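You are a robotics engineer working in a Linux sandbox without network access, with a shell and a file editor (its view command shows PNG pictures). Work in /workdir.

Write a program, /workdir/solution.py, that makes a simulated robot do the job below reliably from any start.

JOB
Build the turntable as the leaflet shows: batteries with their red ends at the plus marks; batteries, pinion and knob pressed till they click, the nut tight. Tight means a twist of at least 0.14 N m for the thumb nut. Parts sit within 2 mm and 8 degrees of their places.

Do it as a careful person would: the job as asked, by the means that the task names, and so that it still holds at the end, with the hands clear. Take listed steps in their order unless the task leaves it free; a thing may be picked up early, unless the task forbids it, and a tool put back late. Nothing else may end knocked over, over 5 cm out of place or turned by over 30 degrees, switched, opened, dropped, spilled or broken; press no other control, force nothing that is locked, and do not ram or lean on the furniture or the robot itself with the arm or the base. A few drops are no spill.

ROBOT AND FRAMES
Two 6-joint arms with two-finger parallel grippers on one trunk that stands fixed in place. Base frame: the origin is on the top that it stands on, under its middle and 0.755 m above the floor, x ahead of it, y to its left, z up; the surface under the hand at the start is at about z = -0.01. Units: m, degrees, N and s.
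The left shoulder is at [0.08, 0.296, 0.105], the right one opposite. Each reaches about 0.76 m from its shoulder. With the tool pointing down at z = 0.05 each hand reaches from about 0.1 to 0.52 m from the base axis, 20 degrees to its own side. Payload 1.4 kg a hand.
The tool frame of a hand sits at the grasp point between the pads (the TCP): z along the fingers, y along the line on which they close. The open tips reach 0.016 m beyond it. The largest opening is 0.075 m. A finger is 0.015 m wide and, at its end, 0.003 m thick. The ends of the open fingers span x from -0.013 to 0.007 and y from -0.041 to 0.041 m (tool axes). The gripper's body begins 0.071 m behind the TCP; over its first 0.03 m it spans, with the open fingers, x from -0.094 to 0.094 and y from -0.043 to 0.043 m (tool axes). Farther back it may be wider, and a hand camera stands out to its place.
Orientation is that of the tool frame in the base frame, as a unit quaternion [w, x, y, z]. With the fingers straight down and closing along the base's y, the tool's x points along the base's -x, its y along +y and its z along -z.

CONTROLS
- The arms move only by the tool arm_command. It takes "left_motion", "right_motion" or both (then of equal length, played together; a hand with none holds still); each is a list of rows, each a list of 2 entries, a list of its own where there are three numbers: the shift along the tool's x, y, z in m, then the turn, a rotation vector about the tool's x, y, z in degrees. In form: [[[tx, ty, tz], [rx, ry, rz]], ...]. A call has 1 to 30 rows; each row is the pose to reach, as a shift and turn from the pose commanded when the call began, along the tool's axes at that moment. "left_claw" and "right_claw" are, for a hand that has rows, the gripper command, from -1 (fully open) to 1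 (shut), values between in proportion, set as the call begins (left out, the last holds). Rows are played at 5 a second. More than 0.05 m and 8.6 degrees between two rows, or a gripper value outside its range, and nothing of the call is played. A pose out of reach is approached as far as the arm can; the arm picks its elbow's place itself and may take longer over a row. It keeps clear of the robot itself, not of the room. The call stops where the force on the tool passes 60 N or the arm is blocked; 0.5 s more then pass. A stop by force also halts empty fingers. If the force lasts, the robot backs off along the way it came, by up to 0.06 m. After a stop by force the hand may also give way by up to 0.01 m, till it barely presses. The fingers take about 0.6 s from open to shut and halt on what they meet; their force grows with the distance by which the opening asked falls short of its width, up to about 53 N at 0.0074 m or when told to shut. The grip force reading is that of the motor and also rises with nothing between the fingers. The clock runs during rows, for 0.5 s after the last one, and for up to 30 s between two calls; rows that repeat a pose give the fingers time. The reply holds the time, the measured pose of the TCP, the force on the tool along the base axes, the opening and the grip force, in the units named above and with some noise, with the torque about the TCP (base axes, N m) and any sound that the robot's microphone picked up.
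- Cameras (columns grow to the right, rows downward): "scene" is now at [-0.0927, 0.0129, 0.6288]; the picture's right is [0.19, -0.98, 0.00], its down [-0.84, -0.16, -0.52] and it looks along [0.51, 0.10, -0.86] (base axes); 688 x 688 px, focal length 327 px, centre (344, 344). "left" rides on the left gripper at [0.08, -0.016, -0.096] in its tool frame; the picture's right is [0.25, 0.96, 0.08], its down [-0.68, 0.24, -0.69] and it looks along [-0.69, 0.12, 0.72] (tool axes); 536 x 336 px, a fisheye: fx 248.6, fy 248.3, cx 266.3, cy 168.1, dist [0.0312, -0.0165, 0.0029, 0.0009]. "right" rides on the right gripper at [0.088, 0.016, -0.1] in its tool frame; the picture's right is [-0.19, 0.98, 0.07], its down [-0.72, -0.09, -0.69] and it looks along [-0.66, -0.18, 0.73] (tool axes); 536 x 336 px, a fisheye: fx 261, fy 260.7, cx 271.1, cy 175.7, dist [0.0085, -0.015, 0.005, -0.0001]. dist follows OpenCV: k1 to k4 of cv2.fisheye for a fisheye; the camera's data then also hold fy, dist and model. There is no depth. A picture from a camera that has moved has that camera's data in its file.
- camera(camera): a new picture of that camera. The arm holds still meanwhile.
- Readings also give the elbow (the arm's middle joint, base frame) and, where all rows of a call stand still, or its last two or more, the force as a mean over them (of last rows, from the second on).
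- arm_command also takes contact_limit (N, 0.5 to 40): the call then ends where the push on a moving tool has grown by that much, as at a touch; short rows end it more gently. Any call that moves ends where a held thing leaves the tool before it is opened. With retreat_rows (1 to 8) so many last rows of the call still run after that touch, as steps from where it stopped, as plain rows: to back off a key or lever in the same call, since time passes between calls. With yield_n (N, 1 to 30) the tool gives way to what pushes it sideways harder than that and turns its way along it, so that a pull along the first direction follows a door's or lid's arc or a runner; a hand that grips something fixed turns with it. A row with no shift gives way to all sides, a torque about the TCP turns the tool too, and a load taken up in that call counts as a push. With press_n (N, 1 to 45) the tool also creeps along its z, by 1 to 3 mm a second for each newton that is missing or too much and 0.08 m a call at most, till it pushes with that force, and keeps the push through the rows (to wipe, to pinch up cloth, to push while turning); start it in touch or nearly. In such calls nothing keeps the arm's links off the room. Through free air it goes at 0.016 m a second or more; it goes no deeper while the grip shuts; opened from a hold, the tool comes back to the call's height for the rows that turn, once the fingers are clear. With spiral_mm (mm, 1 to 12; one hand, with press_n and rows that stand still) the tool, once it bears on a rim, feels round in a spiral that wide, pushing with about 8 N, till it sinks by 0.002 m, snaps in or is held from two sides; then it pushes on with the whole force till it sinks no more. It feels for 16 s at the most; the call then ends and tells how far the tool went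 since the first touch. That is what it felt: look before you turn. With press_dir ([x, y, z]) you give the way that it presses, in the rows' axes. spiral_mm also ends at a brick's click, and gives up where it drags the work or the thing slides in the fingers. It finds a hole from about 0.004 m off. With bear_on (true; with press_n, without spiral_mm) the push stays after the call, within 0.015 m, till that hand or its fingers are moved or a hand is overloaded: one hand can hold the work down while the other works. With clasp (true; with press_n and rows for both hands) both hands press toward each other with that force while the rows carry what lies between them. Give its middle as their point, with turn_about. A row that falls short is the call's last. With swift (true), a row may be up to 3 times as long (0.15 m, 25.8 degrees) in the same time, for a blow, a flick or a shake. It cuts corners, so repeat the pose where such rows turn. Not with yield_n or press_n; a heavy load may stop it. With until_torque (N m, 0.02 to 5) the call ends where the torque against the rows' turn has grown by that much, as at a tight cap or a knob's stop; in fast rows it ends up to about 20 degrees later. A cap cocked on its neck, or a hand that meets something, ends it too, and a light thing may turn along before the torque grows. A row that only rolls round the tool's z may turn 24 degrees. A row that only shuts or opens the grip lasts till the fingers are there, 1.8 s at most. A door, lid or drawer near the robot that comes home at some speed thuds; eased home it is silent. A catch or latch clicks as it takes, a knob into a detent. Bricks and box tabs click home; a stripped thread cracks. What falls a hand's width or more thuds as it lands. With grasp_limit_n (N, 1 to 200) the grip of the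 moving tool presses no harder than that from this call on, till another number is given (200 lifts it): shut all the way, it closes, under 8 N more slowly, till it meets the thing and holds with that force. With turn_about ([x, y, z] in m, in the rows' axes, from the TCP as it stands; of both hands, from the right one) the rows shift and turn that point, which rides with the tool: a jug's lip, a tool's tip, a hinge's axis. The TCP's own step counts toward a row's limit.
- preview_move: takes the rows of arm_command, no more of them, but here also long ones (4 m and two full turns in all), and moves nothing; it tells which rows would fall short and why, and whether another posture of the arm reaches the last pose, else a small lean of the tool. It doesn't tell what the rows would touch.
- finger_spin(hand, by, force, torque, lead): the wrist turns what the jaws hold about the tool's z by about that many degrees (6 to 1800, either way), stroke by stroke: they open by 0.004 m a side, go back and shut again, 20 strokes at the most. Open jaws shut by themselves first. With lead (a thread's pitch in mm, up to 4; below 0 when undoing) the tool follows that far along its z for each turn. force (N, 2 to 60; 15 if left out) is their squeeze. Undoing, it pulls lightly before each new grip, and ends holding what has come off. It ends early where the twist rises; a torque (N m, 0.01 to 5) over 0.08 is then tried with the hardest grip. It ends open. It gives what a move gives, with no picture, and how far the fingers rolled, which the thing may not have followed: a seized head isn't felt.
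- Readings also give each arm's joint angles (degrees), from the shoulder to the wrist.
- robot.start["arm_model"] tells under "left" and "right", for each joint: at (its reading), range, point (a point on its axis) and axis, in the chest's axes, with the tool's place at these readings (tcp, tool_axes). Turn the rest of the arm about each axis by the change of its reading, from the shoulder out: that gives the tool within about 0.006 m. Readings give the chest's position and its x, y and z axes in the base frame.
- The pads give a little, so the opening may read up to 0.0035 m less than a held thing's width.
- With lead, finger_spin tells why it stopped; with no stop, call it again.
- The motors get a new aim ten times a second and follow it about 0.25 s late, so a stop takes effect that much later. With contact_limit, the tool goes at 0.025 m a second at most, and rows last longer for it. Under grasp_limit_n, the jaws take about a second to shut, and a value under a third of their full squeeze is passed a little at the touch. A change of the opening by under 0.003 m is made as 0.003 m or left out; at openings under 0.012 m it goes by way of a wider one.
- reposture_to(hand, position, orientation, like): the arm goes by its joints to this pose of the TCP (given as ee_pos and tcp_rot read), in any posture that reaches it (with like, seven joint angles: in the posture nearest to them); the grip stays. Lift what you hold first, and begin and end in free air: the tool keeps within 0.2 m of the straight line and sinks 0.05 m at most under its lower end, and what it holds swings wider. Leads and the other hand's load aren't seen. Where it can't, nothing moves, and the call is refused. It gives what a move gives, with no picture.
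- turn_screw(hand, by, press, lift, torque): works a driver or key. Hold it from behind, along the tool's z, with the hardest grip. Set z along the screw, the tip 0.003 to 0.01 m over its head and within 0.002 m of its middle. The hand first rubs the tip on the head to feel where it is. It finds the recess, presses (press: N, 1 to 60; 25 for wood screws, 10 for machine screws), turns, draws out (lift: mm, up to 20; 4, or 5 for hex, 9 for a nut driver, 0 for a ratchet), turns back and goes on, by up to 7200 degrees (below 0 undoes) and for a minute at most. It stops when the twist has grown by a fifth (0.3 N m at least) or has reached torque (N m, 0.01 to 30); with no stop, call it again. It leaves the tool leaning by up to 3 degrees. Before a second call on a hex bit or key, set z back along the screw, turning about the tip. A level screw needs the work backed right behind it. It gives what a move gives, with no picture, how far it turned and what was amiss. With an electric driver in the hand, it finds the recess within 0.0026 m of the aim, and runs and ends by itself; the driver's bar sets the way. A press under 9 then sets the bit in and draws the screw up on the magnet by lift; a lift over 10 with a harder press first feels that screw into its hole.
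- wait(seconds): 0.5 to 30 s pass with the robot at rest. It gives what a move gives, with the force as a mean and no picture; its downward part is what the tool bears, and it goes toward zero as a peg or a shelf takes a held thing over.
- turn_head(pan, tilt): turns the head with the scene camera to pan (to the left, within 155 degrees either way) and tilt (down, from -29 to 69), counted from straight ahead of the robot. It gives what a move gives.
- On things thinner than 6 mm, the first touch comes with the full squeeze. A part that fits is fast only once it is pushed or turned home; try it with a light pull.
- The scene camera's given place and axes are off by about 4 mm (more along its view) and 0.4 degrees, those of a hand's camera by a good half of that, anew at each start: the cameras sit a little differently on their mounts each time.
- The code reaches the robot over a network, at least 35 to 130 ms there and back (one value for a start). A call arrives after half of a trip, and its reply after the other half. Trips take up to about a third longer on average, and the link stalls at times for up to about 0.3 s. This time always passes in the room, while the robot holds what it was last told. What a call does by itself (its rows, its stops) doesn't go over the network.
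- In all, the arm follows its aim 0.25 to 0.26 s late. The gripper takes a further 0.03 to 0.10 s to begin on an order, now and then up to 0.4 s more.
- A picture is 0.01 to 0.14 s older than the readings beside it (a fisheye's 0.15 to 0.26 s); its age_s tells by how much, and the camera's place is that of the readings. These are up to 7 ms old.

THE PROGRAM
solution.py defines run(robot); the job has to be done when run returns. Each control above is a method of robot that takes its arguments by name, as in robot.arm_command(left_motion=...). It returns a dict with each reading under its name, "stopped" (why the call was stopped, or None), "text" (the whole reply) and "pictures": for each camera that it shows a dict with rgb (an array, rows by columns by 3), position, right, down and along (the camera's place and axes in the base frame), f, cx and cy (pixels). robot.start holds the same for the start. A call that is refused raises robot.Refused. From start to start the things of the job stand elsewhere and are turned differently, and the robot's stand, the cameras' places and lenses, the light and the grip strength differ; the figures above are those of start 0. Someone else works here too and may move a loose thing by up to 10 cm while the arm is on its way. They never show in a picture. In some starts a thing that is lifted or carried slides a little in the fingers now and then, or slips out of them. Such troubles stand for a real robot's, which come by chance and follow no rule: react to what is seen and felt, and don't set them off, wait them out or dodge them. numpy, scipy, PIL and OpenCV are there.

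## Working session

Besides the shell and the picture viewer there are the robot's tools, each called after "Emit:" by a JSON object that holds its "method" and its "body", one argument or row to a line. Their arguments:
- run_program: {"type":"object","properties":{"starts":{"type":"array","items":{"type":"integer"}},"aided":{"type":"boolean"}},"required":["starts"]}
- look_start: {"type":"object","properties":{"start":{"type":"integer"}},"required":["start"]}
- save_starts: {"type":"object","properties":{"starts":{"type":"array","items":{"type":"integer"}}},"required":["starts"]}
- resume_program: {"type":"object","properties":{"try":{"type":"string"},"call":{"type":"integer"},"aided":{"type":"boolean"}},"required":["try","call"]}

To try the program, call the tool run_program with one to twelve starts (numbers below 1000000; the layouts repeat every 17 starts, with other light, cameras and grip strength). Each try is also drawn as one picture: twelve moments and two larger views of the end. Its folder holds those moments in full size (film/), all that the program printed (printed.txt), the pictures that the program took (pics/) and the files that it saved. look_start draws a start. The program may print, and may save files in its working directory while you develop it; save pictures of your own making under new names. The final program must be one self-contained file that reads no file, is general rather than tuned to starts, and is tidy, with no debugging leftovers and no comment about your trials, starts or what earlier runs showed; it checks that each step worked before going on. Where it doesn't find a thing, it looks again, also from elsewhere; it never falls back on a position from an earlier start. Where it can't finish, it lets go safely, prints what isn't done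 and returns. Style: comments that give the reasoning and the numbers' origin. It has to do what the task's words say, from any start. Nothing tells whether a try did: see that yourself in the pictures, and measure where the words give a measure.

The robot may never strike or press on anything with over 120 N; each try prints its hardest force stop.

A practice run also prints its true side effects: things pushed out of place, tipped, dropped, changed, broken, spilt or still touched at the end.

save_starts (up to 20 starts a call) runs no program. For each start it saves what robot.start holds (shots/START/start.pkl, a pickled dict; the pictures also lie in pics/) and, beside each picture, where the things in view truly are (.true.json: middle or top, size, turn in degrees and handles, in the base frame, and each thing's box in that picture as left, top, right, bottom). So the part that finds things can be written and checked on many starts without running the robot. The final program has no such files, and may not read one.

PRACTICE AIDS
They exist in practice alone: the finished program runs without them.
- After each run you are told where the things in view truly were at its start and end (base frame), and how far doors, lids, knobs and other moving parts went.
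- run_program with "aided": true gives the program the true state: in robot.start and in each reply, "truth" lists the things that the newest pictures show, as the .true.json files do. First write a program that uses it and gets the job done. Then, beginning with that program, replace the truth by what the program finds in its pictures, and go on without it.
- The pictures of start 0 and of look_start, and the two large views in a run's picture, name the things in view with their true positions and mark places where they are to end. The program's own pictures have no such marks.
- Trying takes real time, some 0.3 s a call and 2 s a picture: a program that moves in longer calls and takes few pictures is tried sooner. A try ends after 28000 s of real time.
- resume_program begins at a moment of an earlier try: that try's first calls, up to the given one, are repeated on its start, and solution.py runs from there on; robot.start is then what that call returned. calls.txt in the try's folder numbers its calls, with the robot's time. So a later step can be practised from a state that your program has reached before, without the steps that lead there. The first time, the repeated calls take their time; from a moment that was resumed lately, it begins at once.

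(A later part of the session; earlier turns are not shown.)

View /tmp/a.png

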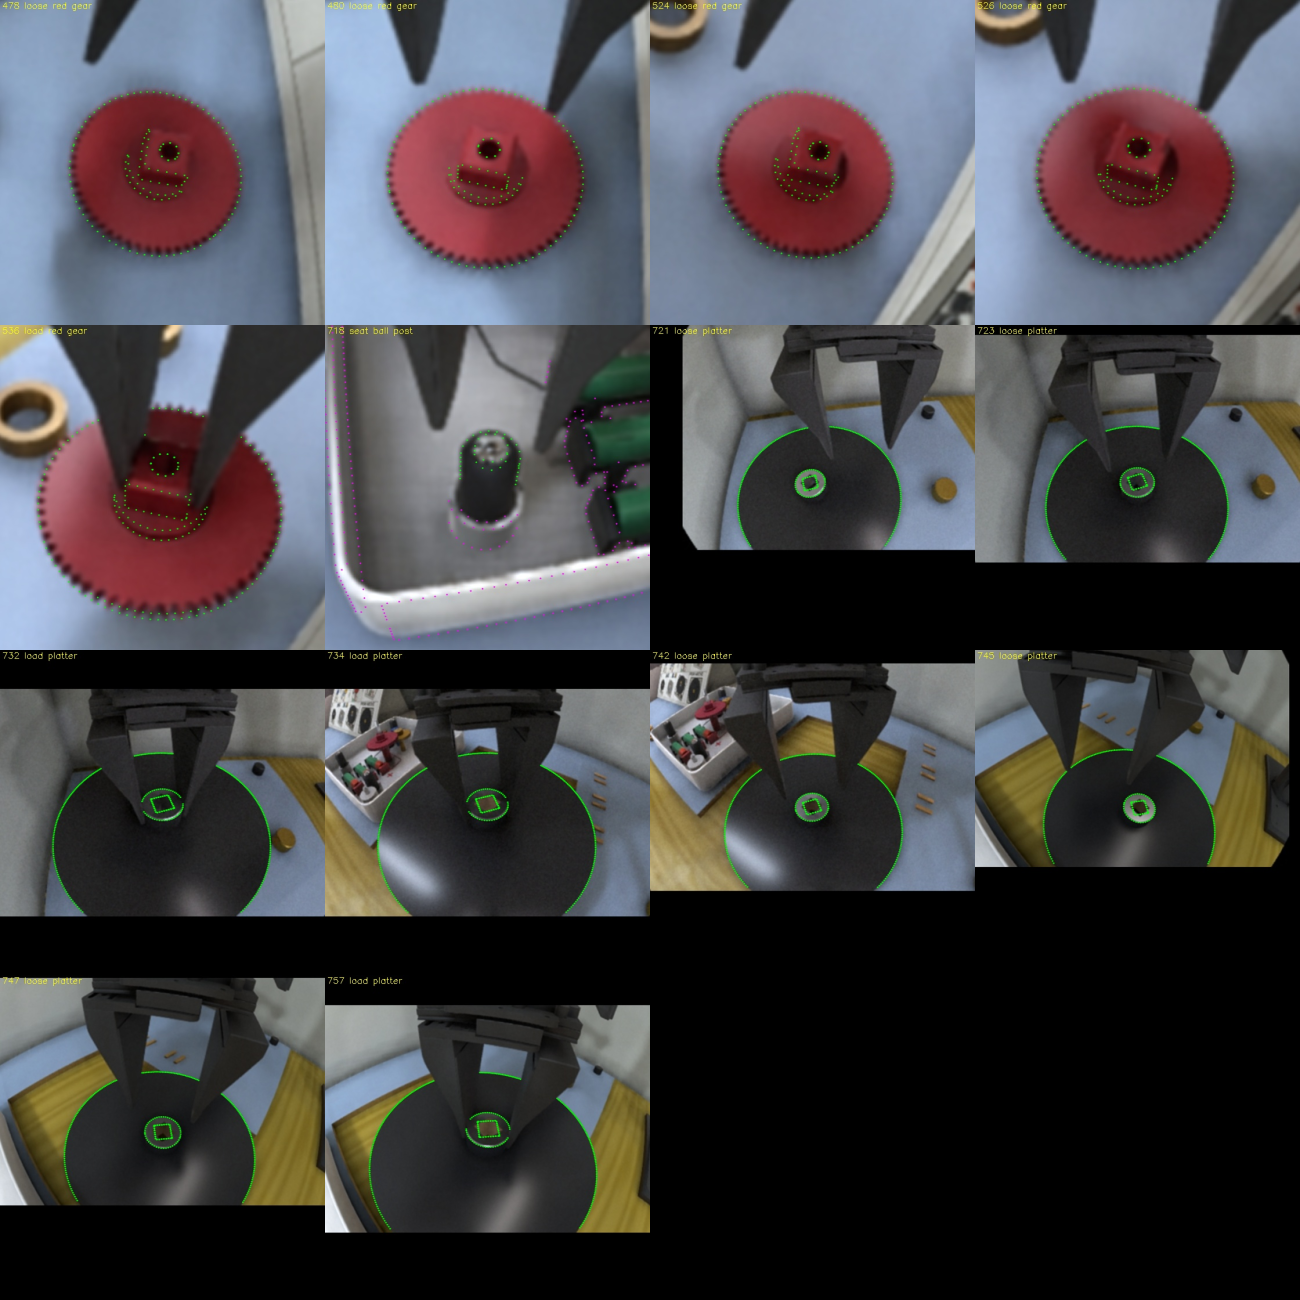

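```bash
cd /workdir && wc -l src/*.py && cat src/00_head.py src/10_geom.py src/20_solids.py src/25_models.py
```

```text
    17 src/00_head.py
    89 src/10_geom.py
   148 src/20_solids.py
   130 src/25_models.py
   199 src/30_picture.py
   117 src/40_linkage.py
    81 src/50_room.py
   168 src/55_space.py
   177 src/60_arm.py
   225 src/65_search.py
    85 src/70_calibrate.py
   148 src/75_survey.py
   170 src/80_plan.py
   108 src/85_handle.py
   193 src/90_assemble.py
    96 src/95_run.py
  2151 total
"""Builds the display turntable."""
import contextlib
import functools
import heapq
import itertools

import cv2
import numpy as np
from scipy.optimize import least_squares
from scipy.spatial import ConvexHull, KDTree
from scipy.spatial.transform import Rotation

cv2.setNumThreads(1)

MM = 0.001
UP = np.array([0.0, 0.0, 1.0])


# ----------------------------------------------------------------------------
# Poses are 4 x 4 matrices; lengths are in m and angles in degrees.
# ----------------------------------------------------------------------------

def shift(x=0.0, y=0.0, z=0.0):
    pose = np.eye(4)
    pose[:3, 3] = x, y, z
    return pose


def turn(x=0.0, y=0.0, z=0.0):
    """The turn by the rotation vector (x, y, z)."""
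    pose = np.eye(4)
    pose[:3, :3] = cv2.Rodrigues(np.radians([x, y, z], dtype=float))[0]
    return pose


def inverse(pose):
    out = np.eye(4)
    out[:3, :3] = pose[:3, :3].T
    out[:3, 3] = -pose[:3, 3] @ pose[:3, :3]
    return out


def apply(pose, points):
    return np.asarray(points) @ pose[:3, :3].T + pose[:3, 3]


def placed(pose, position):
    """The same orientation at another position."""
    out = pose.copy()
    out[:3, 3] = position
    return out


def about(point, rotation):
    """The rotation, made about a point instead of the origin."""
    return placed(rotation, point - apply(rotation, point))


def nudged(pose, step):
    """The pose shifted by step[:3] (mm) and turned by step[3:], in its own axes."""
    return pose @ placed(turn(*step[3:]), np.asarray(step[:3]) * MM)


def difference(pose, other):
    """The step for nudged() that leads from pose to other."""
    step = inverse(pose) @ other
    return np.r_[step[:3, 3] / MM, Rotation.from_matrix(step[:3, :3]).as_rotvec(degrees=True)]


def length(vectors):
    return np.sqrt(np.einsum("...i,...i", vectors, vectors))


def unit(vectors):
    return vectors / np.maximum(length(vectors), 1e-12)[..., None]


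def heading(vector):
    return np.degrees(np.arctan2(vector[1], vector[0]))


def angle_between(a, b):
    return np.degrees(np.arctan2(length(np.cross(a, b)), np.dot(a, b)))


def wrapped(angle, period=360.0):
    return (angle + period / 2) % period - period / 2


def swing(a, b):
    """The shortest turn that takes direction a to direction b."""
    axis = np.cross(a, b)
    if length(axis) < 1e-9:
        axis = np.cross(a, [0.6, 0.8, 0.0])
    return turn(*unit(axis) * angle_between(a, b))


def wobble(deviations, pose):
    """The covariance of a step of this pose, if the outer frame takes steps with these standard deviations."""
    moves = np.array([100 * difference(pose, nudged(np.eye(4), step / 100) @ pose) for step in np.diag(deviations)])
    return moves.T @ moves


def spread(xy, z, tilt, spin, pose=np.eye(4), centre=(0, 0, 0)):
    """The same for steps along the outer axes, with the turns made about a point of the pose."""
    return wobble([xy, xy, z, tilt, tilt, spin], shift(*-apply(pose, centre)) @ pose)

# ----------------------------------------------------------------------------
# Solid models: tubes and convex blocks that can be ray-cast and outlined.
# ----------------------------------------------------------------------------

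class Tube:
    """An upright cylinder, hollow if it has a bore. Sizes are given in mm."""

    def __init__(self, radius, bottom, top, colour, at=(0, 0), bore=0, lid=None, outlined=True):
        self.radius, self.bore = radius * MM, bore * MM
        self.bottom, self.top = bottom * MM, top * MM
        self.centre = np.array([at[0], at[1], 0]) * MM
        self.low = self.centre + np.array([-radius, -radius, bottom]) * MM
        self.high = self.centre + np.array([radius, radius, top]) * MM
        self.outlined = outlined
        # The light comes from above: walls are dimmer than tops, bores dimmer still.
        colour = np.array(colour, float)
        self.shades = np.array([0.8 * colour, colour if lid is None else lid, 0.55 * colour])

    def cast(self, eye, rays):
        """Distance to the first hit along each ray (inf for none) and the colour there."""
        eye = eye - self.centre
        a = np.maximum(rays[:, 0] ** 2 + rays[:, 1] ** 2, 1e-12)
        b = rays[:, :2] @ eye[:2]
        c = eye[:2] @ eye[:2]
        hits = np.full((3, len(rays)), np.inf)
        for face, radius, root in ((0, self.radius, -1), (2, self.bore, 1)):
            if radius:
                square = b * b - a * (c - radius ** 2)
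                t = (root * np.sqrt(np.maximum(square, 0)) - b) / a
                z = eye[2] + t * rays[:, 2]
                good = (square > 0) & (t > 0) & (z > self.bottom) & (z < self.top)
                hits[face, good] = t[good]
        if not self.bottom < eye[2] < self.top:
            t = (np.clip(eye[2], self.bottom, self.top) - eye[2]) / (rays[:, 2] + 1e-12)
            square = c + t * (2 * b + t * a)
            good = (t > 0) & (square < self.radius ** 2) & (square >= self.bore ** 2)
            hits[1, good] = t[good]
        return hits.min(0), self.shades[hits.argmin(0)]

    def outline(self, eye, spacing):
        """Points and tangents along the rims and the two silhouette lines."""
        points, tangents = [], []
        for radius in filter(None, (self.radius, self.bore)):
            ring = circle(6.3 * radius / spacing)
            for z in (self.bottom, self.top):
                points.append(self.centre + radius * ring + z * UP)
                tangents.append(np.cross(UP, ring))
        toward = (eye - self.centre)[:2]
        if length(toward) > 1.05 * self.radius:
            heights = self.bottom + fractions(self.top - self.bottom, spacing) * (self.top - self.bottom)
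            for side in (-1, 1):
                at = np.arctan2(toward[1], toward[0]) + side * np.arccos(self.radius / length(toward))
                foot = self.centre + self.radius * np.array([np.cos(at), np.sin(at), 0])
                points.append(foot + heights[:, None] * UP)
                tangents.append(np.tile(UP, (len(heights), 1)))
        return np.vstack(points), np.vstack(tangents)

    def skin(self, spacing):
        """Points all over the wall and the two ends."""
        rings = [(self.radius, z) for z in steps(self.bottom, self.top, spacing)]
        rings += [(r, z) for r in steps(self.bore, self.radius, spacing)[:-1] for z in (self.bottom, self.top)]
        return np.vstack([self.centre + r * circle(6.3 * r / spacing) + z * UP for r, z in rings])


class Block:
    """The convex hull of some corners, given in mm."""

    def __init__(self, corners, colour, outlined=True):
        self.corners = np.array(corners, float) * MM
        self.low, self.high = self.corners.min(0), self.corners.max(0)
        self.outlined = outlined
        hull = ConvexHull(self.corners)
        self.planes = np.unique(hull.equations.round(7), axis=0)
        self.shades = np.outer(np.where(self.planes[:, 2] > 0.9, 1.0, 0.8), colour)
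        # The bounding box's planes keep distances from coming out far too small beyond sharp edges.
        self.bounds = np.r_[self.planes, np.c_[np.eye(3), -self.high], np.c_[-np.eye(3), self.low]]
        # Creases of under 20 degrees make no edge in a picture.
        self.edges = {tuple(sorted(set(hull.simplices[i]) & set(hull.simplices[j])))
                      for i, others in enumerate(hull.neighbors) for j in others
                      if hull.equations[i, :3] @ hull.equations[j, :3] < 0.94}

    def cast(self, eye, rays):
        rate = self.planes[:, :3] @ rays.T + 1e-12
        t = -(self.planes[:, :3] @ eye + self.planes[:, 3])[:, None] / rate
        entries = np.where(rate < 0, t, -np.inf)
        enter, leave = entries.max(0), np.where(rate > 0, t, np.inf).min(0)
        return np.where((enter < leave) & (enter > 0), enter, np.inf), self.shades[entries.argmax(0)]

    def outline(self, eye, spacing):
        points, tangents = [], []
        for i, j in sorted(self.edges):
            along = self.corners[j] - self.corners[i]
            points.append(self.corners[i] + fractions(length(along), spacing)[:, None] * along)
            tangents.append(np.tile(unit(along), (len(points[-1]), 1)))
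        return np.vstack(points), np.vstack(tangents)

    def distance(self, points):
        """How far points lie outside (below 0 inside); too small rather than too large."""
        return (self.bounds[:, :3] @ points.T + self.bounds[:, 3:]).max(0)

    def least_distance(self, points, cap):
        """The distance of the nearest of many points, if that is under the cap."""
        return self.distance(points).min(initial=cap)

    def skin(self, spacing):
        """Points all over the bounding box."""
        ticks = [steps(low, high, spacing) for low, high in zip(self.low, self.high)]
        points = np.array(list(itertools.product(*ticks)))
        return points[self.distance(points) > -1e-5]


def circle(count):
    around = np.linspace(0, 2 * np.pi, max(8, int(count)), endpoint=False)
    return np.c_[np.cos(around), np.sin(around), 0 * around]


def steps(low, high, spacing):
    return np.linspace(low, high, int(np.ceil((high - low) / spacing)) + 1)


def fractions(span, spacing):
    count = max(1, int(span / spacing))
    return (np.arange(count) + 0.5) / count


def box(xs, ys, zs, colour, outlined=True):
    return Block(list(itertools.product(xs, ys, zs)), colour, outlined)


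def cast_rays(bodies, eye, rays):
    """Distance and colour (nan for none) of the first hit on a list of (solids, pose)."""
    depth, colours = np.full(len(rays), np.inf), np.full((len(rays), 3), np.nan)
    axis = unit(rays.sum(0))
    fan = np.arccos((rays @ axis).min(initial=1))
    for solids, pose in bodies:
        local_eye, local_rays = apply(inverse(pose), eye), rays @ pose[:3, :3]
        # Solids whose bounding ball lies outside the fan of rays are skipped.
        low, high = np.array([(solid.low, solid.high) for solid in solids]).swapaxes(0, 1)
        toward = (low + high) / 2 - local_eye
        off_axis = np.arccos(np.clip(unit(toward) @ (axis @ pose[:3, :3]), -1, 1))
        in_fan = length(toward) * np.sin(np.clip(off_axis - fan, 0, np.pi / 2)) < length(high - low) / 2
        for solid in itertools.compress(solids, in_fan):
            distance, colour = solid.cast(local_eye, local_rays)
            nearer = distance < depth
            depth[nearer], colours[nearer] = distance[nearer], colour[nearer]
    return depth, colours



# ----------------------------------------------------------------------------
# The kit and the hand. Sizes (mm) and colours are measured from close-up pictures.
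# ----------------------------------------------------------------------------

WHITE, STEEL, BLACK = (0.8, 0.8, 0.8), (0.6, 0.6, 0.6), (0.15, 0.15, 0.16)
RED, YELLOW, BLUE = (0.74, 0.22, 0.2), (0.8, 0.62, 0.12), (0.22, 0.38, 0.72)
WOOD, BOARD_BLUE = (0.6, 0.45, 0.28), (0.47, 0.53, 0.62)
GREEN, BRASS, DARK_BRASS = (0.14, 0.42, 0.24), (0.62, 0.45, 0.12), (0.38, 0.26, 0.06)

# The housing's frame lies on its underside, below the spindle; the knob is at -x, -y.
FLOOR = 7
BAYS = (-26, -52, -78)
SOCKETS = ((66, 62), (66, -62), (-66, -62), (-66, 62))
MOTOR_AT, BLUE_AT, YELLOW_AT, KNOB_AT = (32.42, 50.63), (45.92, 27.25), (36, 0), (-84, -89)


def housing_solids(plus_sides=()):
    """The empty housing. plus_sides tells for each bay on which side in y its plus mark is."""
    solids = [box((-95, 95), (-100, 100), (0, FLOOR), WHITE, outlined=False),
              Tube(14.9, FLOOR, 15.5, BLACK, MOTOR_AT, bore=12.45),
              Tube(4.7, FLOOR, 29.3, BLUE, BLUE_AT), Tube(2, 29.3, 44, STEEL, BLUE_AT, outlined=False),
              Tube(4.7, FLOOR, 36, YELLOW, YELLOW_AT), Tube(2, 36, 51, STEEL, YELLOW_AT, outlined=False),
              Tube(6.65, FLOOR, 45.4, RED), Tube(3, 45.4, 86, STEEL, outlined=False),
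              Tube(11.1, FLOOR, 42.7, WHITE, KNOB_AT), Tube(3, 42.7, 52, STEEL, KNOB_AT, outlined=False)]
    solids += [Tube(11, FLOOR, 22.2, WHITE, at, bore=8.65) for at in SOCKETS]
    for side in (-1, 1):
        solids += [box((97.1 * side, 100 * side), (-95, 95), (4, 40.5), WHITE),
                   box((-90, 90), (102.1 * side, 105 * side), (4, 40.5), WHITE)]
    for x, plus in itertools.zip_longest(BAYS, plus_sides):
        solids.append(box((x - 5, x + 5), (-26, 26), (FLOOR, 9.9), BLACK))
        for side in (-1, 1):
            solids.append(box((x - 8.6, x + 8.6), (26.1 * side, 29.3 * side), (FLOOR, 22.1),
                              RED if side == plus else BLACK))
            solids += [box((x + 7.9 * jaw, x + 10.5 * jaw), (14.3 * side, 19.8 * side), (FLOOR, 17.8), BLACK)
                       for jaw in (-1, 1)]
    return solids


def platter_solids(z=0.0):
    return [Tube(97.6, z, z + 4.8, BLACK), Tube(16.1, z + 4.8, z + 22, BLACK, lid=STEEL)]


def finger_solids(width):
    """The fingers at this opening (mm) and their rail, in the tool frame."""
    solids = [box((-94, 7), (-48, 48), (-100, -60), BLACK, outlined=False)]
    for side in (-1, 1):
        tip, middle, root, back = (
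            [(x, side * (width / 2 + y), z) for x in (x_min, 7.3) for y in (inner, outer)]
            for z, x_min, inner, outer in ((14.5, -5.1, -0.2, 2.5), (-12.1, -28.2, 0.6, 7.25),
                                           (-48, -60.5, 3, 22.1), (-60, -94, 0, 25)))
        solids += [Block(tip + middle, BLACK), Block(middle + root, BLACK),
                   Block(root + back, BLACK, outlined=False)]
    return solids


class Kind:
    """A kind of part. Its frame lies in its underside, with z along its axis.

    It is gripped where it is this wide, with the fingertips at most `depth` below its top.
    """

    def __init__(self, name, solids, width=0, top=0, depth=0, square=False):
        self.name, self.solids, self.square = name, solids, square
        self.width, self.top, self.depth = width, top, depth
        self.skin = np.vstack([solid.skin(4 * MM) for solid in solids])
        self.radius, self.height = length(self.skin[:, :2]).max(), self.skin[:, 2].max()
        self.middle = UP * self.height / 2
        self.reach = length(self.skin - self.middle).max()
        self.rolls = self.height > 1.2 * self.radius  # it can lie on its side


HOUSING = Kind("housing", housing_solids(), square=True)
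BATTERY = Kind("battery", [Tube(6.9, 0, 34.2, GREEN), Tube(6.9, 34.2, 48.8, RED)], 14, 50, 25)
MOTOR = Kind("motor", [Tube(12, 0, 20.7, (0.45, 0.35, 0.25), lid=(0.7, 0.7, 0.75)), Tube(3.9, 20.7, 22.3, BRASS),
                       Tube(1, 22.3, 32, STEEL, outlined=False)], 24, 20.7, 9.5)
PINION = Kind("pinion", [Tube(7.1, 0, 11.8, DARK_BRASS, bore=1.5, lid=BRASS)], 13, 12, 9)
BLUE_GEAR = Kind("blue gear", [Tube(20.4, 0, 4, BLUE), Tube(8, 4, 14, BLUE, bore=2)], 16, 14, 8)
YELLOW_GEAR = Kind("yellow gear", [Tube(21.8, 0, 4, YELLOW), Tube(8, 4, 14, YELLOW, bore=2)], 16, 14, 8)
RED_GEAR = Kind("red gear", [Tube(28.9, 0, 3.5, RED), Tube(11, 3.5, 8, RED), box((-7, 7), (-7, 7), (8, 17.5), RED),
                             Tube(3, 17.5, 17.55, (0.15, 0.03, 0.03))], 14, 17.5, 7.5, square=True)
POST = Kind("ball post", [Tube(7.85, 0, 39.7, BLACK), Tube(4.25, 39.7, 44, STEEL)], 16, 39.7, 16)
PLATTER = Kind("platter", [*platter_solids(), box((-7.25, 7.25), (-7.25, 7.25), (22, 22.05), (0.25, 0.25, 0.25))],
               32, 22, 14, square=True)
KNOB = Kind("speed knob", [Tube(10.1, 1, 15, BLACK)], 20, 16, 11)
NUT = Kind("thumb nut", [Tube(14.1, 0.8, 14.2, DARK_BRASS, lid=BRASS)], 28, 15, 10)



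class Seat:
    """Where a part belongs in the housing (mm). Its foot, a point of its own frame, has to find the
    seat at the height `entry`, and may have to pass over the spindle's tip at `approach` before that."""

    def __init__(self, kind, at, height, entry, clicks=False, approach=0, posture=np.eye(4), foot=(0, 0, 0)):
        self.kind, self.clicks, self.foot = kind, clicks, np.array(foot) * MM
        self.place, self.entry, self.approach = np.r_[at, height], entry, max(entry, approach)
        self.headroom = self.approach + 21 - height  # for the strokes with which the seat is sought
        self.pose = shift(*self.place * MM) @ posture @ shift(*-self.foot)


def leaflet_steps(plus_sides):
    """The seats in the leaflet's order. A battery's z points to its red end."""
    return [*(Seat(BATTERY, (x, 0), 16.9, 29, clicks=True, posture=turn(x=-90 * plus), foot=(0, 0, 25))
              for x, plus in zip(BAYS, plus_sides)),
            Seat(MOTOR, MOTOR_AT, 6, 15.5), Seat(PINION, MOTOR_AT, 29, 38, clicks=True),
            Seat(BLUE_GEAR, BLUE_AT, 29.3, 44.6), Seat(YELLOW_GEAR, YELLOW_AT, 36, 51.5),
            Seat(RED_GEAR, (0, 0), 45.4, 86), *(Seat(POST, at, 6.2, 22.2) for at in SOCKETS),
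            Seat(PLATTER, (0, 0), 52.3, 63, approach=86), Seat(KNOB, KNOB_AT, 42, 54, clicks=True),
            Seat(NUT, (0, 0), 75.5, 86)]


# The kit lies on a blue board with a notch, low wooden holders and the leaflet's stand. The
# board's frame lies in the middle of its top. The room's walls begin just beyond its edges.
BOARD = Kind("board", [*(Tube(15, 0, 9, WOOD, (-136.3, y), bore=9) for y in (203, 270, 337, 404)),
                       *(box((x - 2.5, x + 2.5), (-316.5, -292.5), (0, 5), WOOD)
                         for x in (113.4, 94.4, 52.4, 33.4, -9.6, -28.6))])
BOARD_THICKNESS, TABLE_EDGE, BACK_WALL, SIDE_WALLS = 9, -380, 183, 603
LEAFLET_FOOT = (-19, 153)
LEAFLET = np.array([(LEAFLET_FOOT[0] + 0.57 * z, LEAFLET_FOOT[1] + y, z)
                    for y in range(0, 431, 10) for z in range(0, 271, 10)]) * MM
# The robot's feet, in the base frame.
FEET = Kind("feet", [Tube(55, -10, 40, BLACK),
                     *(box((17, 104), (190 * side, 405 * side), (-10, 0), BLACK) for side in (-1, 1)),
                     *(box((24, 96), (198 * side, 398 * side), (0, 20), BLACK) for side in (-1, 1)),
                     *(Tube(35, 20, 60, BLACK, (60, 299 * side)) for side in (-1, 1))])


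def board_covers(x, y):
    return (x > -175) & (abs(y) < 579) & ~((x < 74) & (-264 < y) & (y < -73))
```

```bash
cd /workdir && cat src/80_plan.py src/85_handle.py
```

```text
# ----------------------------------------------------------------------------
# Planning how a part gets to its seat: in one go, or by way of free spots on the
# table, where it is stood up, turned round or left for the other arm.
# ----------------------------------------------------------------------------

PINCH = 11 * MM  # along the tool's z, the middle of the patch with which the fingertips hold
TIPS = np.array([(x, y, 16) for x in (-5, 7) for y in (-1, 1)])  # mm, but y is only a side
SPINS = np.array([turn(z=spin) for spin in range(0, 360, 6)])
HEADROOM = 10  # mm by which a hand must be able to rise straight from the table
SPARE, SPARE_AT_SEAT = 14, 5  # mm by which the fingers open wider than a part


def grips(kind, fine):
    """(lean, height): the hand leans about the line on which the fingers close, and they hold the
    part this high (mm) on its axis. Near the table a hand leans by little more than 45 degrees,
    so leans near 45 serve to stand a part up. The fine ones are for parts in cramped places."""
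    upright, halfway = (0, 12, 24, 36), (43, 47, 52)
    lying = np.arange(60, 136, 7.5 if fine else 15) if kind.rolls else ()
    found = [(lean, kind.top / 2) for lean in lying]
    if kind is BATTERY:
        found += [(lean, kind.top / 2) for lean in halfway]
        found += itertools.product((*halfway, *lying) if fine else (), (8, kind.top - 8))
    else:
        for lean in upright + halfway:
            corner = 5 * np.cos(np.radians(lean)) + 7 * np.sin(np.radians(lean))
            found.append((lean, min(kind.top - 2, kind.top - kind.depth + corner)))
    return sorted({(side * lean, height) for lean, height in found for side in (-1, 1)})


def opening_for(kind, pose, tool):
    """The opening that lets the fingers, 22 mm broad near their tips, pass a part that may lie askew."""
    skew = np.arcsin(min(0.8, abs(pose[:3, 2] @ tool[:3, 1])))
    return kind.width / np.cos(skew) + 22 * np.tan(skew) + SPARE


def spins_of(kind, pose):
    """Turns about a part's axis that make no odds to the fingers. All but the red gear are round where they are held."""
    return SPINS[::len(SPINS) // 4] if kind is RED_GEAR else turn(z=heading(pose[2, :3])) @ SPINS


def rated(room, kind, tools):
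    """(cost, tool pose) for those of some poses in which a hand can hold such a part near the ground."""
    # Where the fingertips would meet the ground, they have to hold the part higher up.
    tips = (TIPS * [1, kind.width / 2 + 2.5, 1] * MM) @ tools[:, :3, :3].swapaxes(1, 2) + tools[:, None, :3, 3]
    rises = (room.ground(tips) + 0.5 * MM - tips[..., 2]).max(1, initial=0)
    tools[:, 2, 3] += rises
    tilts = np.degrees(np.arccos(-tools[:, 2, 2].clip(-1, 1)))
    costs = (tilts / 20) ** 2 + (rises / MM / 1.5) ** 2 + (tools[:, 2, 1] / 0.3) ** 2
    usable = (tilts < 57) & (rises < 4 * MM)
    return list(zip(costs[usable], tools[usable]))


def grasps(room, kind, pose, grip, skews):
    """(cost, tool pose) for the ways to hold a part at this pose with this grip."""
    lean, height = grip
    pinched = pose @ shift(z=height * MM)
    tools = pinched @ spins_of(kind, pose) @ (DOWN @ turn(y=lean) @ shift(z=-PINCH))
    return [(cost + (skew / 15) ** 2, tool) for skew in skews
            for cost, tool in rated(room, kind, about(pinched[:3, 3], turn(z=skew)) @ tools)]


def best_grasp(space, options, opening, leeway, headroom):
    """The cost and the pose of the best of these grasps that has room, and from which the hand can
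    rise straight by the headroom (mm). opening is a function of the pose."""
    def cost(tool):
        if space.links.slack(shift(z=headroom * MM) @ tool) < 0:
            return np.inf
        cramp = space.cost(tool, opening(tool), ask=leeway > 1)
        return cramp + (space.links.joints(tool)[5] / 150) ** 2 if cramp < leeway * CRAMPED else np.inf

    return cheapest(options, cost)


def free_spots(room, arms, part):
    """Roomy places for a part: some that both arms reach well, and some near where it is."""
    kind, spots = part.kind, TABLE[::8, ::8].reshape(-1, 3)
    spots = spots[(spots[:, 0] > 0.13) & room.is_open(spots) & (room.wall_gaps(spots) > 0.13)]
    spots = spots + np.outer(room.ground(spots), UP)
    gaps = KDTree(room.points(without=part)[:, :2]).query(spots[:, :2])[0] - kind.reach
    uneven = (room.ground(spots[:, None] + (kind.reach + 0.012) * circle(16)) != spots[:, 2:]).mean(1)
    # The platter is too big to keep off the board's edge, but also to tilt much on it.
    flaws = 8 * short(gaps, 0.06) + np.where(gaps < 0.012, np.inf, uneven * (4 if kind is PLATTER else 1000))
    reaches = np.array([length((spots - arm.links.base)[:, :2]) for arm in arms])
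    chosen = []
    for costs in (flaws + (reaches.max(0) / 0.3) ** 4,
                  flaws + ((reaches.min(0) - 0.28) / 0.08) ** 2 + 4 * length(spots - part.middle)):
        for _ in range(4):
            if costs.min() < 30:
                chosen.append(spots[costs.argmin()])
                costs[length(spots - chosen[-1]) < 0.05] = np.inf
    return chosen


def stopovers(room, arms, part):
    """Poses in which a part may be put down on its way."""
    kind, turns = part.kind, []
    if kind is not BATTERY:
        turns += [turn(z=spin) for spin in ((0, 45) if kind is RED_GEAR else (0,))]
    if kind is BATTERY or part.pose[2, 2] < 0.7:
        turns += [turn(z=yaw) @ turn(y=90) for yaw in range(0, 360, 45)]
    poses = []
    for pose, spot in itertools.product(turns, free_spots(room, arms, part)):
        lowest = apply(pose, kind.skin)[:, 2].min()
        poses.append(placed(pose, spot - np.r_[apply(pose, kind.middle)[:2], lowest]))
    return poses


class Leg:
    """One carry: the arm takes the part with this tool pose, and lets go of it at the stop or in its seat."""

    def __init__(self, part, arm, tool, stop):
        self.part, self.arm, self.tool, self.stop = part, arm, tool, stop


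def plan(room, arms, part, seat, leeway, limit):
    """The cost and the first leg of the best way for a part into its seat. The first arm builds."""
    kind, fine = part.kind, leeway > 1
    places = [part.pose, room.housing.pose @ seat.pose, *stopovers(room, arms, part)]
    spaces = {arm: Space(arm, without=part) for arm in arms}
    holds = set(itertools.product(range(len(arms)), grips(kind, fine)))
    # Closing fingers turn a long part that lies askew between them.
    skews = (0, 20, -20, 40, -40) if fine and kind.height > 3 * kind.radius and abs(part.pose[2, 2]) < 0.7 else (0,)

    @functools.cache
    def options(place, grip):
        found = sorted(grasps(room, kind, places[place], grip, (0,) if place else skews), key=lambda entry: entry[0])
        # Awkward grasps are only worth a thought where there is no choice of the place.
        return [entry for entry in found if entry[0] < found[0][0] + (2 if place > 1 else 12 * leeway)]

    def least(place, grip):
        return min((cost for cost, _ in options(place, grip)), default=np.inf)

    @functools.cache
    def best(place, hold):
        def opening(tool):
            return kind.width + SPARE_AT_SEAT if place == 1 else opening_for(kind, places[place], tool)

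        return best_grasp(spaces[arms[hold[0]]], options(place, hold[1]), opening, leeway,
                          seat.headroom + 6 if place == 1 else HEADROOM)

    # The nodes are places, by their numbers, and holds; each step joins one with the other.
    def steps_from(node):
        for other in range(1, len(places)) if node in holds else holds:
            (arm, grip), place = (node, other) if node in holds else (other, node)
            if place != 1 and length(places[place][:3, 3] - arms[arm].links.base) < (0.5 if place else 0.68):
                yield 2 + 0.3 * arm + least(place, grip), other
            elif place == 1 and arm == 0 and (kind is not BATTERY or grip[1] == kind.top / 2):
                # A leaning hand matters most at the seat, where it has to be exact.
                yield 6 * least(place, grip), other

    def more_cost(a, b):
        hold, place = (a, b) if a in holds else (b, a)
        return best(place, hold)[0] - least(place, hold[1])

    cost, path = shortest_path(steps_from, more_cost, limit)
    log('plan', kind.name, part.middle * 1e3, round(cost, 1), [(n[0], *np.round(n[1]).tolist()) if n in holds else (places[n][:3, 3] * 1e3).round().tolist() for n in path])
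    return cost, path and Leg(part, arms[path[1][0]], best(*path[:2])[1], None if path[2] == 1 else places[path[2]])


def next_leg(room, arms, seat):
    """The first leg for the part that is easiest to bring to a seat."""
    for leeway in (1, 1.3, 3):
        best = np.inf, None
        for part in sorted(room.loose(seat.kind), key=lambda part: length(part.middle - room.housing.middle)):
            best = min(best, plan(room, arms, part, seat, leeway, best[0] - 1), key=lambda entry: entry[0])
        if best[1]:
            return best[1]
    raise Trouble(f"no hand gets at the {seat.kind.name}")


# ----------------------------------------------------------------------------
# Picking parts up and putting them down.
# ----------------------------------------------------------------------------

def see_loose(room, part, picture, doubt, slide):
    """Corrects a part's pose by a picture, and returns the doubt that is left."""
    fit = sight(room, part, picture, doubt, slide)
    mark = mark_of(room, part, fit, picture)
    log('loose', part.kind.name, (fit.pose[:3, 3] - part.pose[:3, 3]) * 1e3, difference(part.pose, fit.pose)[3:], round(fit.support, 2), fit.count, 'mark', round(mark, 2)); show('loose', room, part, fit.pose, picture)
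    if mark < 0.33:
        raise Missing(part)
    part.pose = fit.pose
    # From one place of the arm to the next, its errors change a little.
    return fit.doubt + part.spread(0.5, 0.5, 0.2, 1)


def see_load(arm, picture):
    """Corrects the held part's pose in the fingers. Along the line of sight one picture tells
    little, so the part is taken to be about as it was gripped, unless it has plainly slid."""
    def fit_round(grip, deviations, slide):
        arm.held.pose = arm.pose @ grip
        return sight(arm.room, arm.held, picture, wobble(deviations, shift(z=-PINCH) @ grip), slide)

    fit = fit_round(arm.first_grip, [1.5, 0.7, 0.5, 0.5, 1, 0.5], 0)
    if fit.support < 0.75:
        moved = max((fit_round(arm.grip, [3, 0.7, 4, 0.5, 8, 0.5], slide) for slide in (0, 18)),
                    key=lambda each: each.support)
        log('slid?', round(moved.support, 2), moved.count, difference(fit.pose, moved.pose))
        if moved.support > fit.support + 0.2:
            fit, arm.first_grip = moved, inverse(arm.pose) @ moved.pose
    arm.held.pose, arm.grip = fit.pose, inverse(arm.pose) @ fit.pose
    log('load', arm.held.kind.name, arm.grip[:3, 3] * 1e3, arm.grip[:3, 2], difference(arm.first_grip, arm.grip), round(fit.support, 2), fit.count); show('load', arm.room, arm.held, fit.pose, picture)


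def gripped(kind, pose):
    """How a part at this pose in the tool frame comes to lie between the pads as they close."""
    axis = pose[:3, 2]
    pose = about(PINCH * UP, swing(axis, axis * [1, 0, 1])) @ pose
    if kind is not PLATTER:
        pose = pose @ turn(z=heading(pose[1, :3]) - 90)
    return shift(y=-pose[1, 3]) @ pose


def pick_up(arm, part, tool):
    room, kind = arm.room, part.kind
    hold, opening = inverse(part.pose) @ tool, opening_for(kind, part.pose, tool)

    def above(height, aside=0.0):
        return arm.links.raised(part.pose @ hold @ shift(y=aside), height)

    # A view from the side and one from straight above cross at the part, and so give its height.
    space = Space(arm)
    _, side_view = cheapest([(height / 60 + 0.05 / abs(y), above(height, y))
                         for height in (60, 80) for y in (-0.05, 0.05, -0.03, 0.03)],
                        lambda view: space.cost(view, opening, enough=0.02), CRAMPED)
    arm.travel(above(60) if side_view is None else side_view, opening)
    doubt = part.spread(6, 2, 1, 5) if room.is_flat_under(part) else part.spread(8, 6, 4, 5)
    doubt = see_loose(room, part, arm.look(), doubt, 20)
    arm.travel(above(40))
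    doubt = see_loose(room, part, arm.look(), doubt, 6)
    arm.settle(above(10 + kind.depth / 2), 1)
    arm.settle(above(0), 0.8)
    part.pose = sight(room, part, arm.look(), doubt).pose
    log('at grasp', difference(above(0), arm.pose)); truth_of(room, part)
    arm.set_fingers(0, rows=5)
    if not arm.holds(kind):
        arm.set_fingers(opening)
        raise Missing(part)
    arm.held = part
    arm.grip = arm.first_grip = gripped(kind, inverse(arm.pose) @ part.pose)
    arm.lift(50)
    see_load(arm, arm.look())


def best_release(arm, poses, spare, headroom, preference=lambda tool: 0):
    """Of some poses for the held part, the one that leaves the hand the most room."""
    kind = arm.held.kind
    options = [(cost + preference(tool), tool) for cost, tool in rated(arm.room, kind, poses @ inverse(arm.grip))]
    cost, tool = best_grasp(Space(arm), options, lambda _: kind.width + spare, 3, headroom)
    if tool is None:
        raise Trouble(f"the hand has no room to let go of the {kind.name}")
    log('release', round(cost, 1), arm.links.joints(tool))
    return tool @ arm.grip


def let_go(arm, spare):
    part, arm.held = arm.held, None
    arm.set_fingers(part.kind.width + spare, rows=3)
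    arm.lift(45)


def put_down(arm, stops):
    """Sets the held part on the table, at one of these poses."""
    part = arm.held
    pose = best_release(arm, np.vstack([stop @ spins_of(part.kind, stop) for stop in stops]), SPARE, 0)
    arm.travel(arm.links.raised(pose @ inverse(arm.grip), 50))
    see_load(arm, arm.look())
    for height in (25, 10):
        arm.slide(arm.links.raised(pose @ inverse(arm.grip), height))
    # A hand that still presses would jump down as it opens.
    arm.lift(arm.sink(25, 2))
    log('down', (part.pose[:3, 3] - pose[:3, 3]) * 1e3)
    part.pose = placed(pose, np.r_[part.pose[:2, 3], pose[2, 3]])
    let_go(arm, SPARE)
    see_loose(arm.room, part, arm.look(), part.spread(5, 2, 1, 5), 12)
    truth_of(arm.room, part)
```

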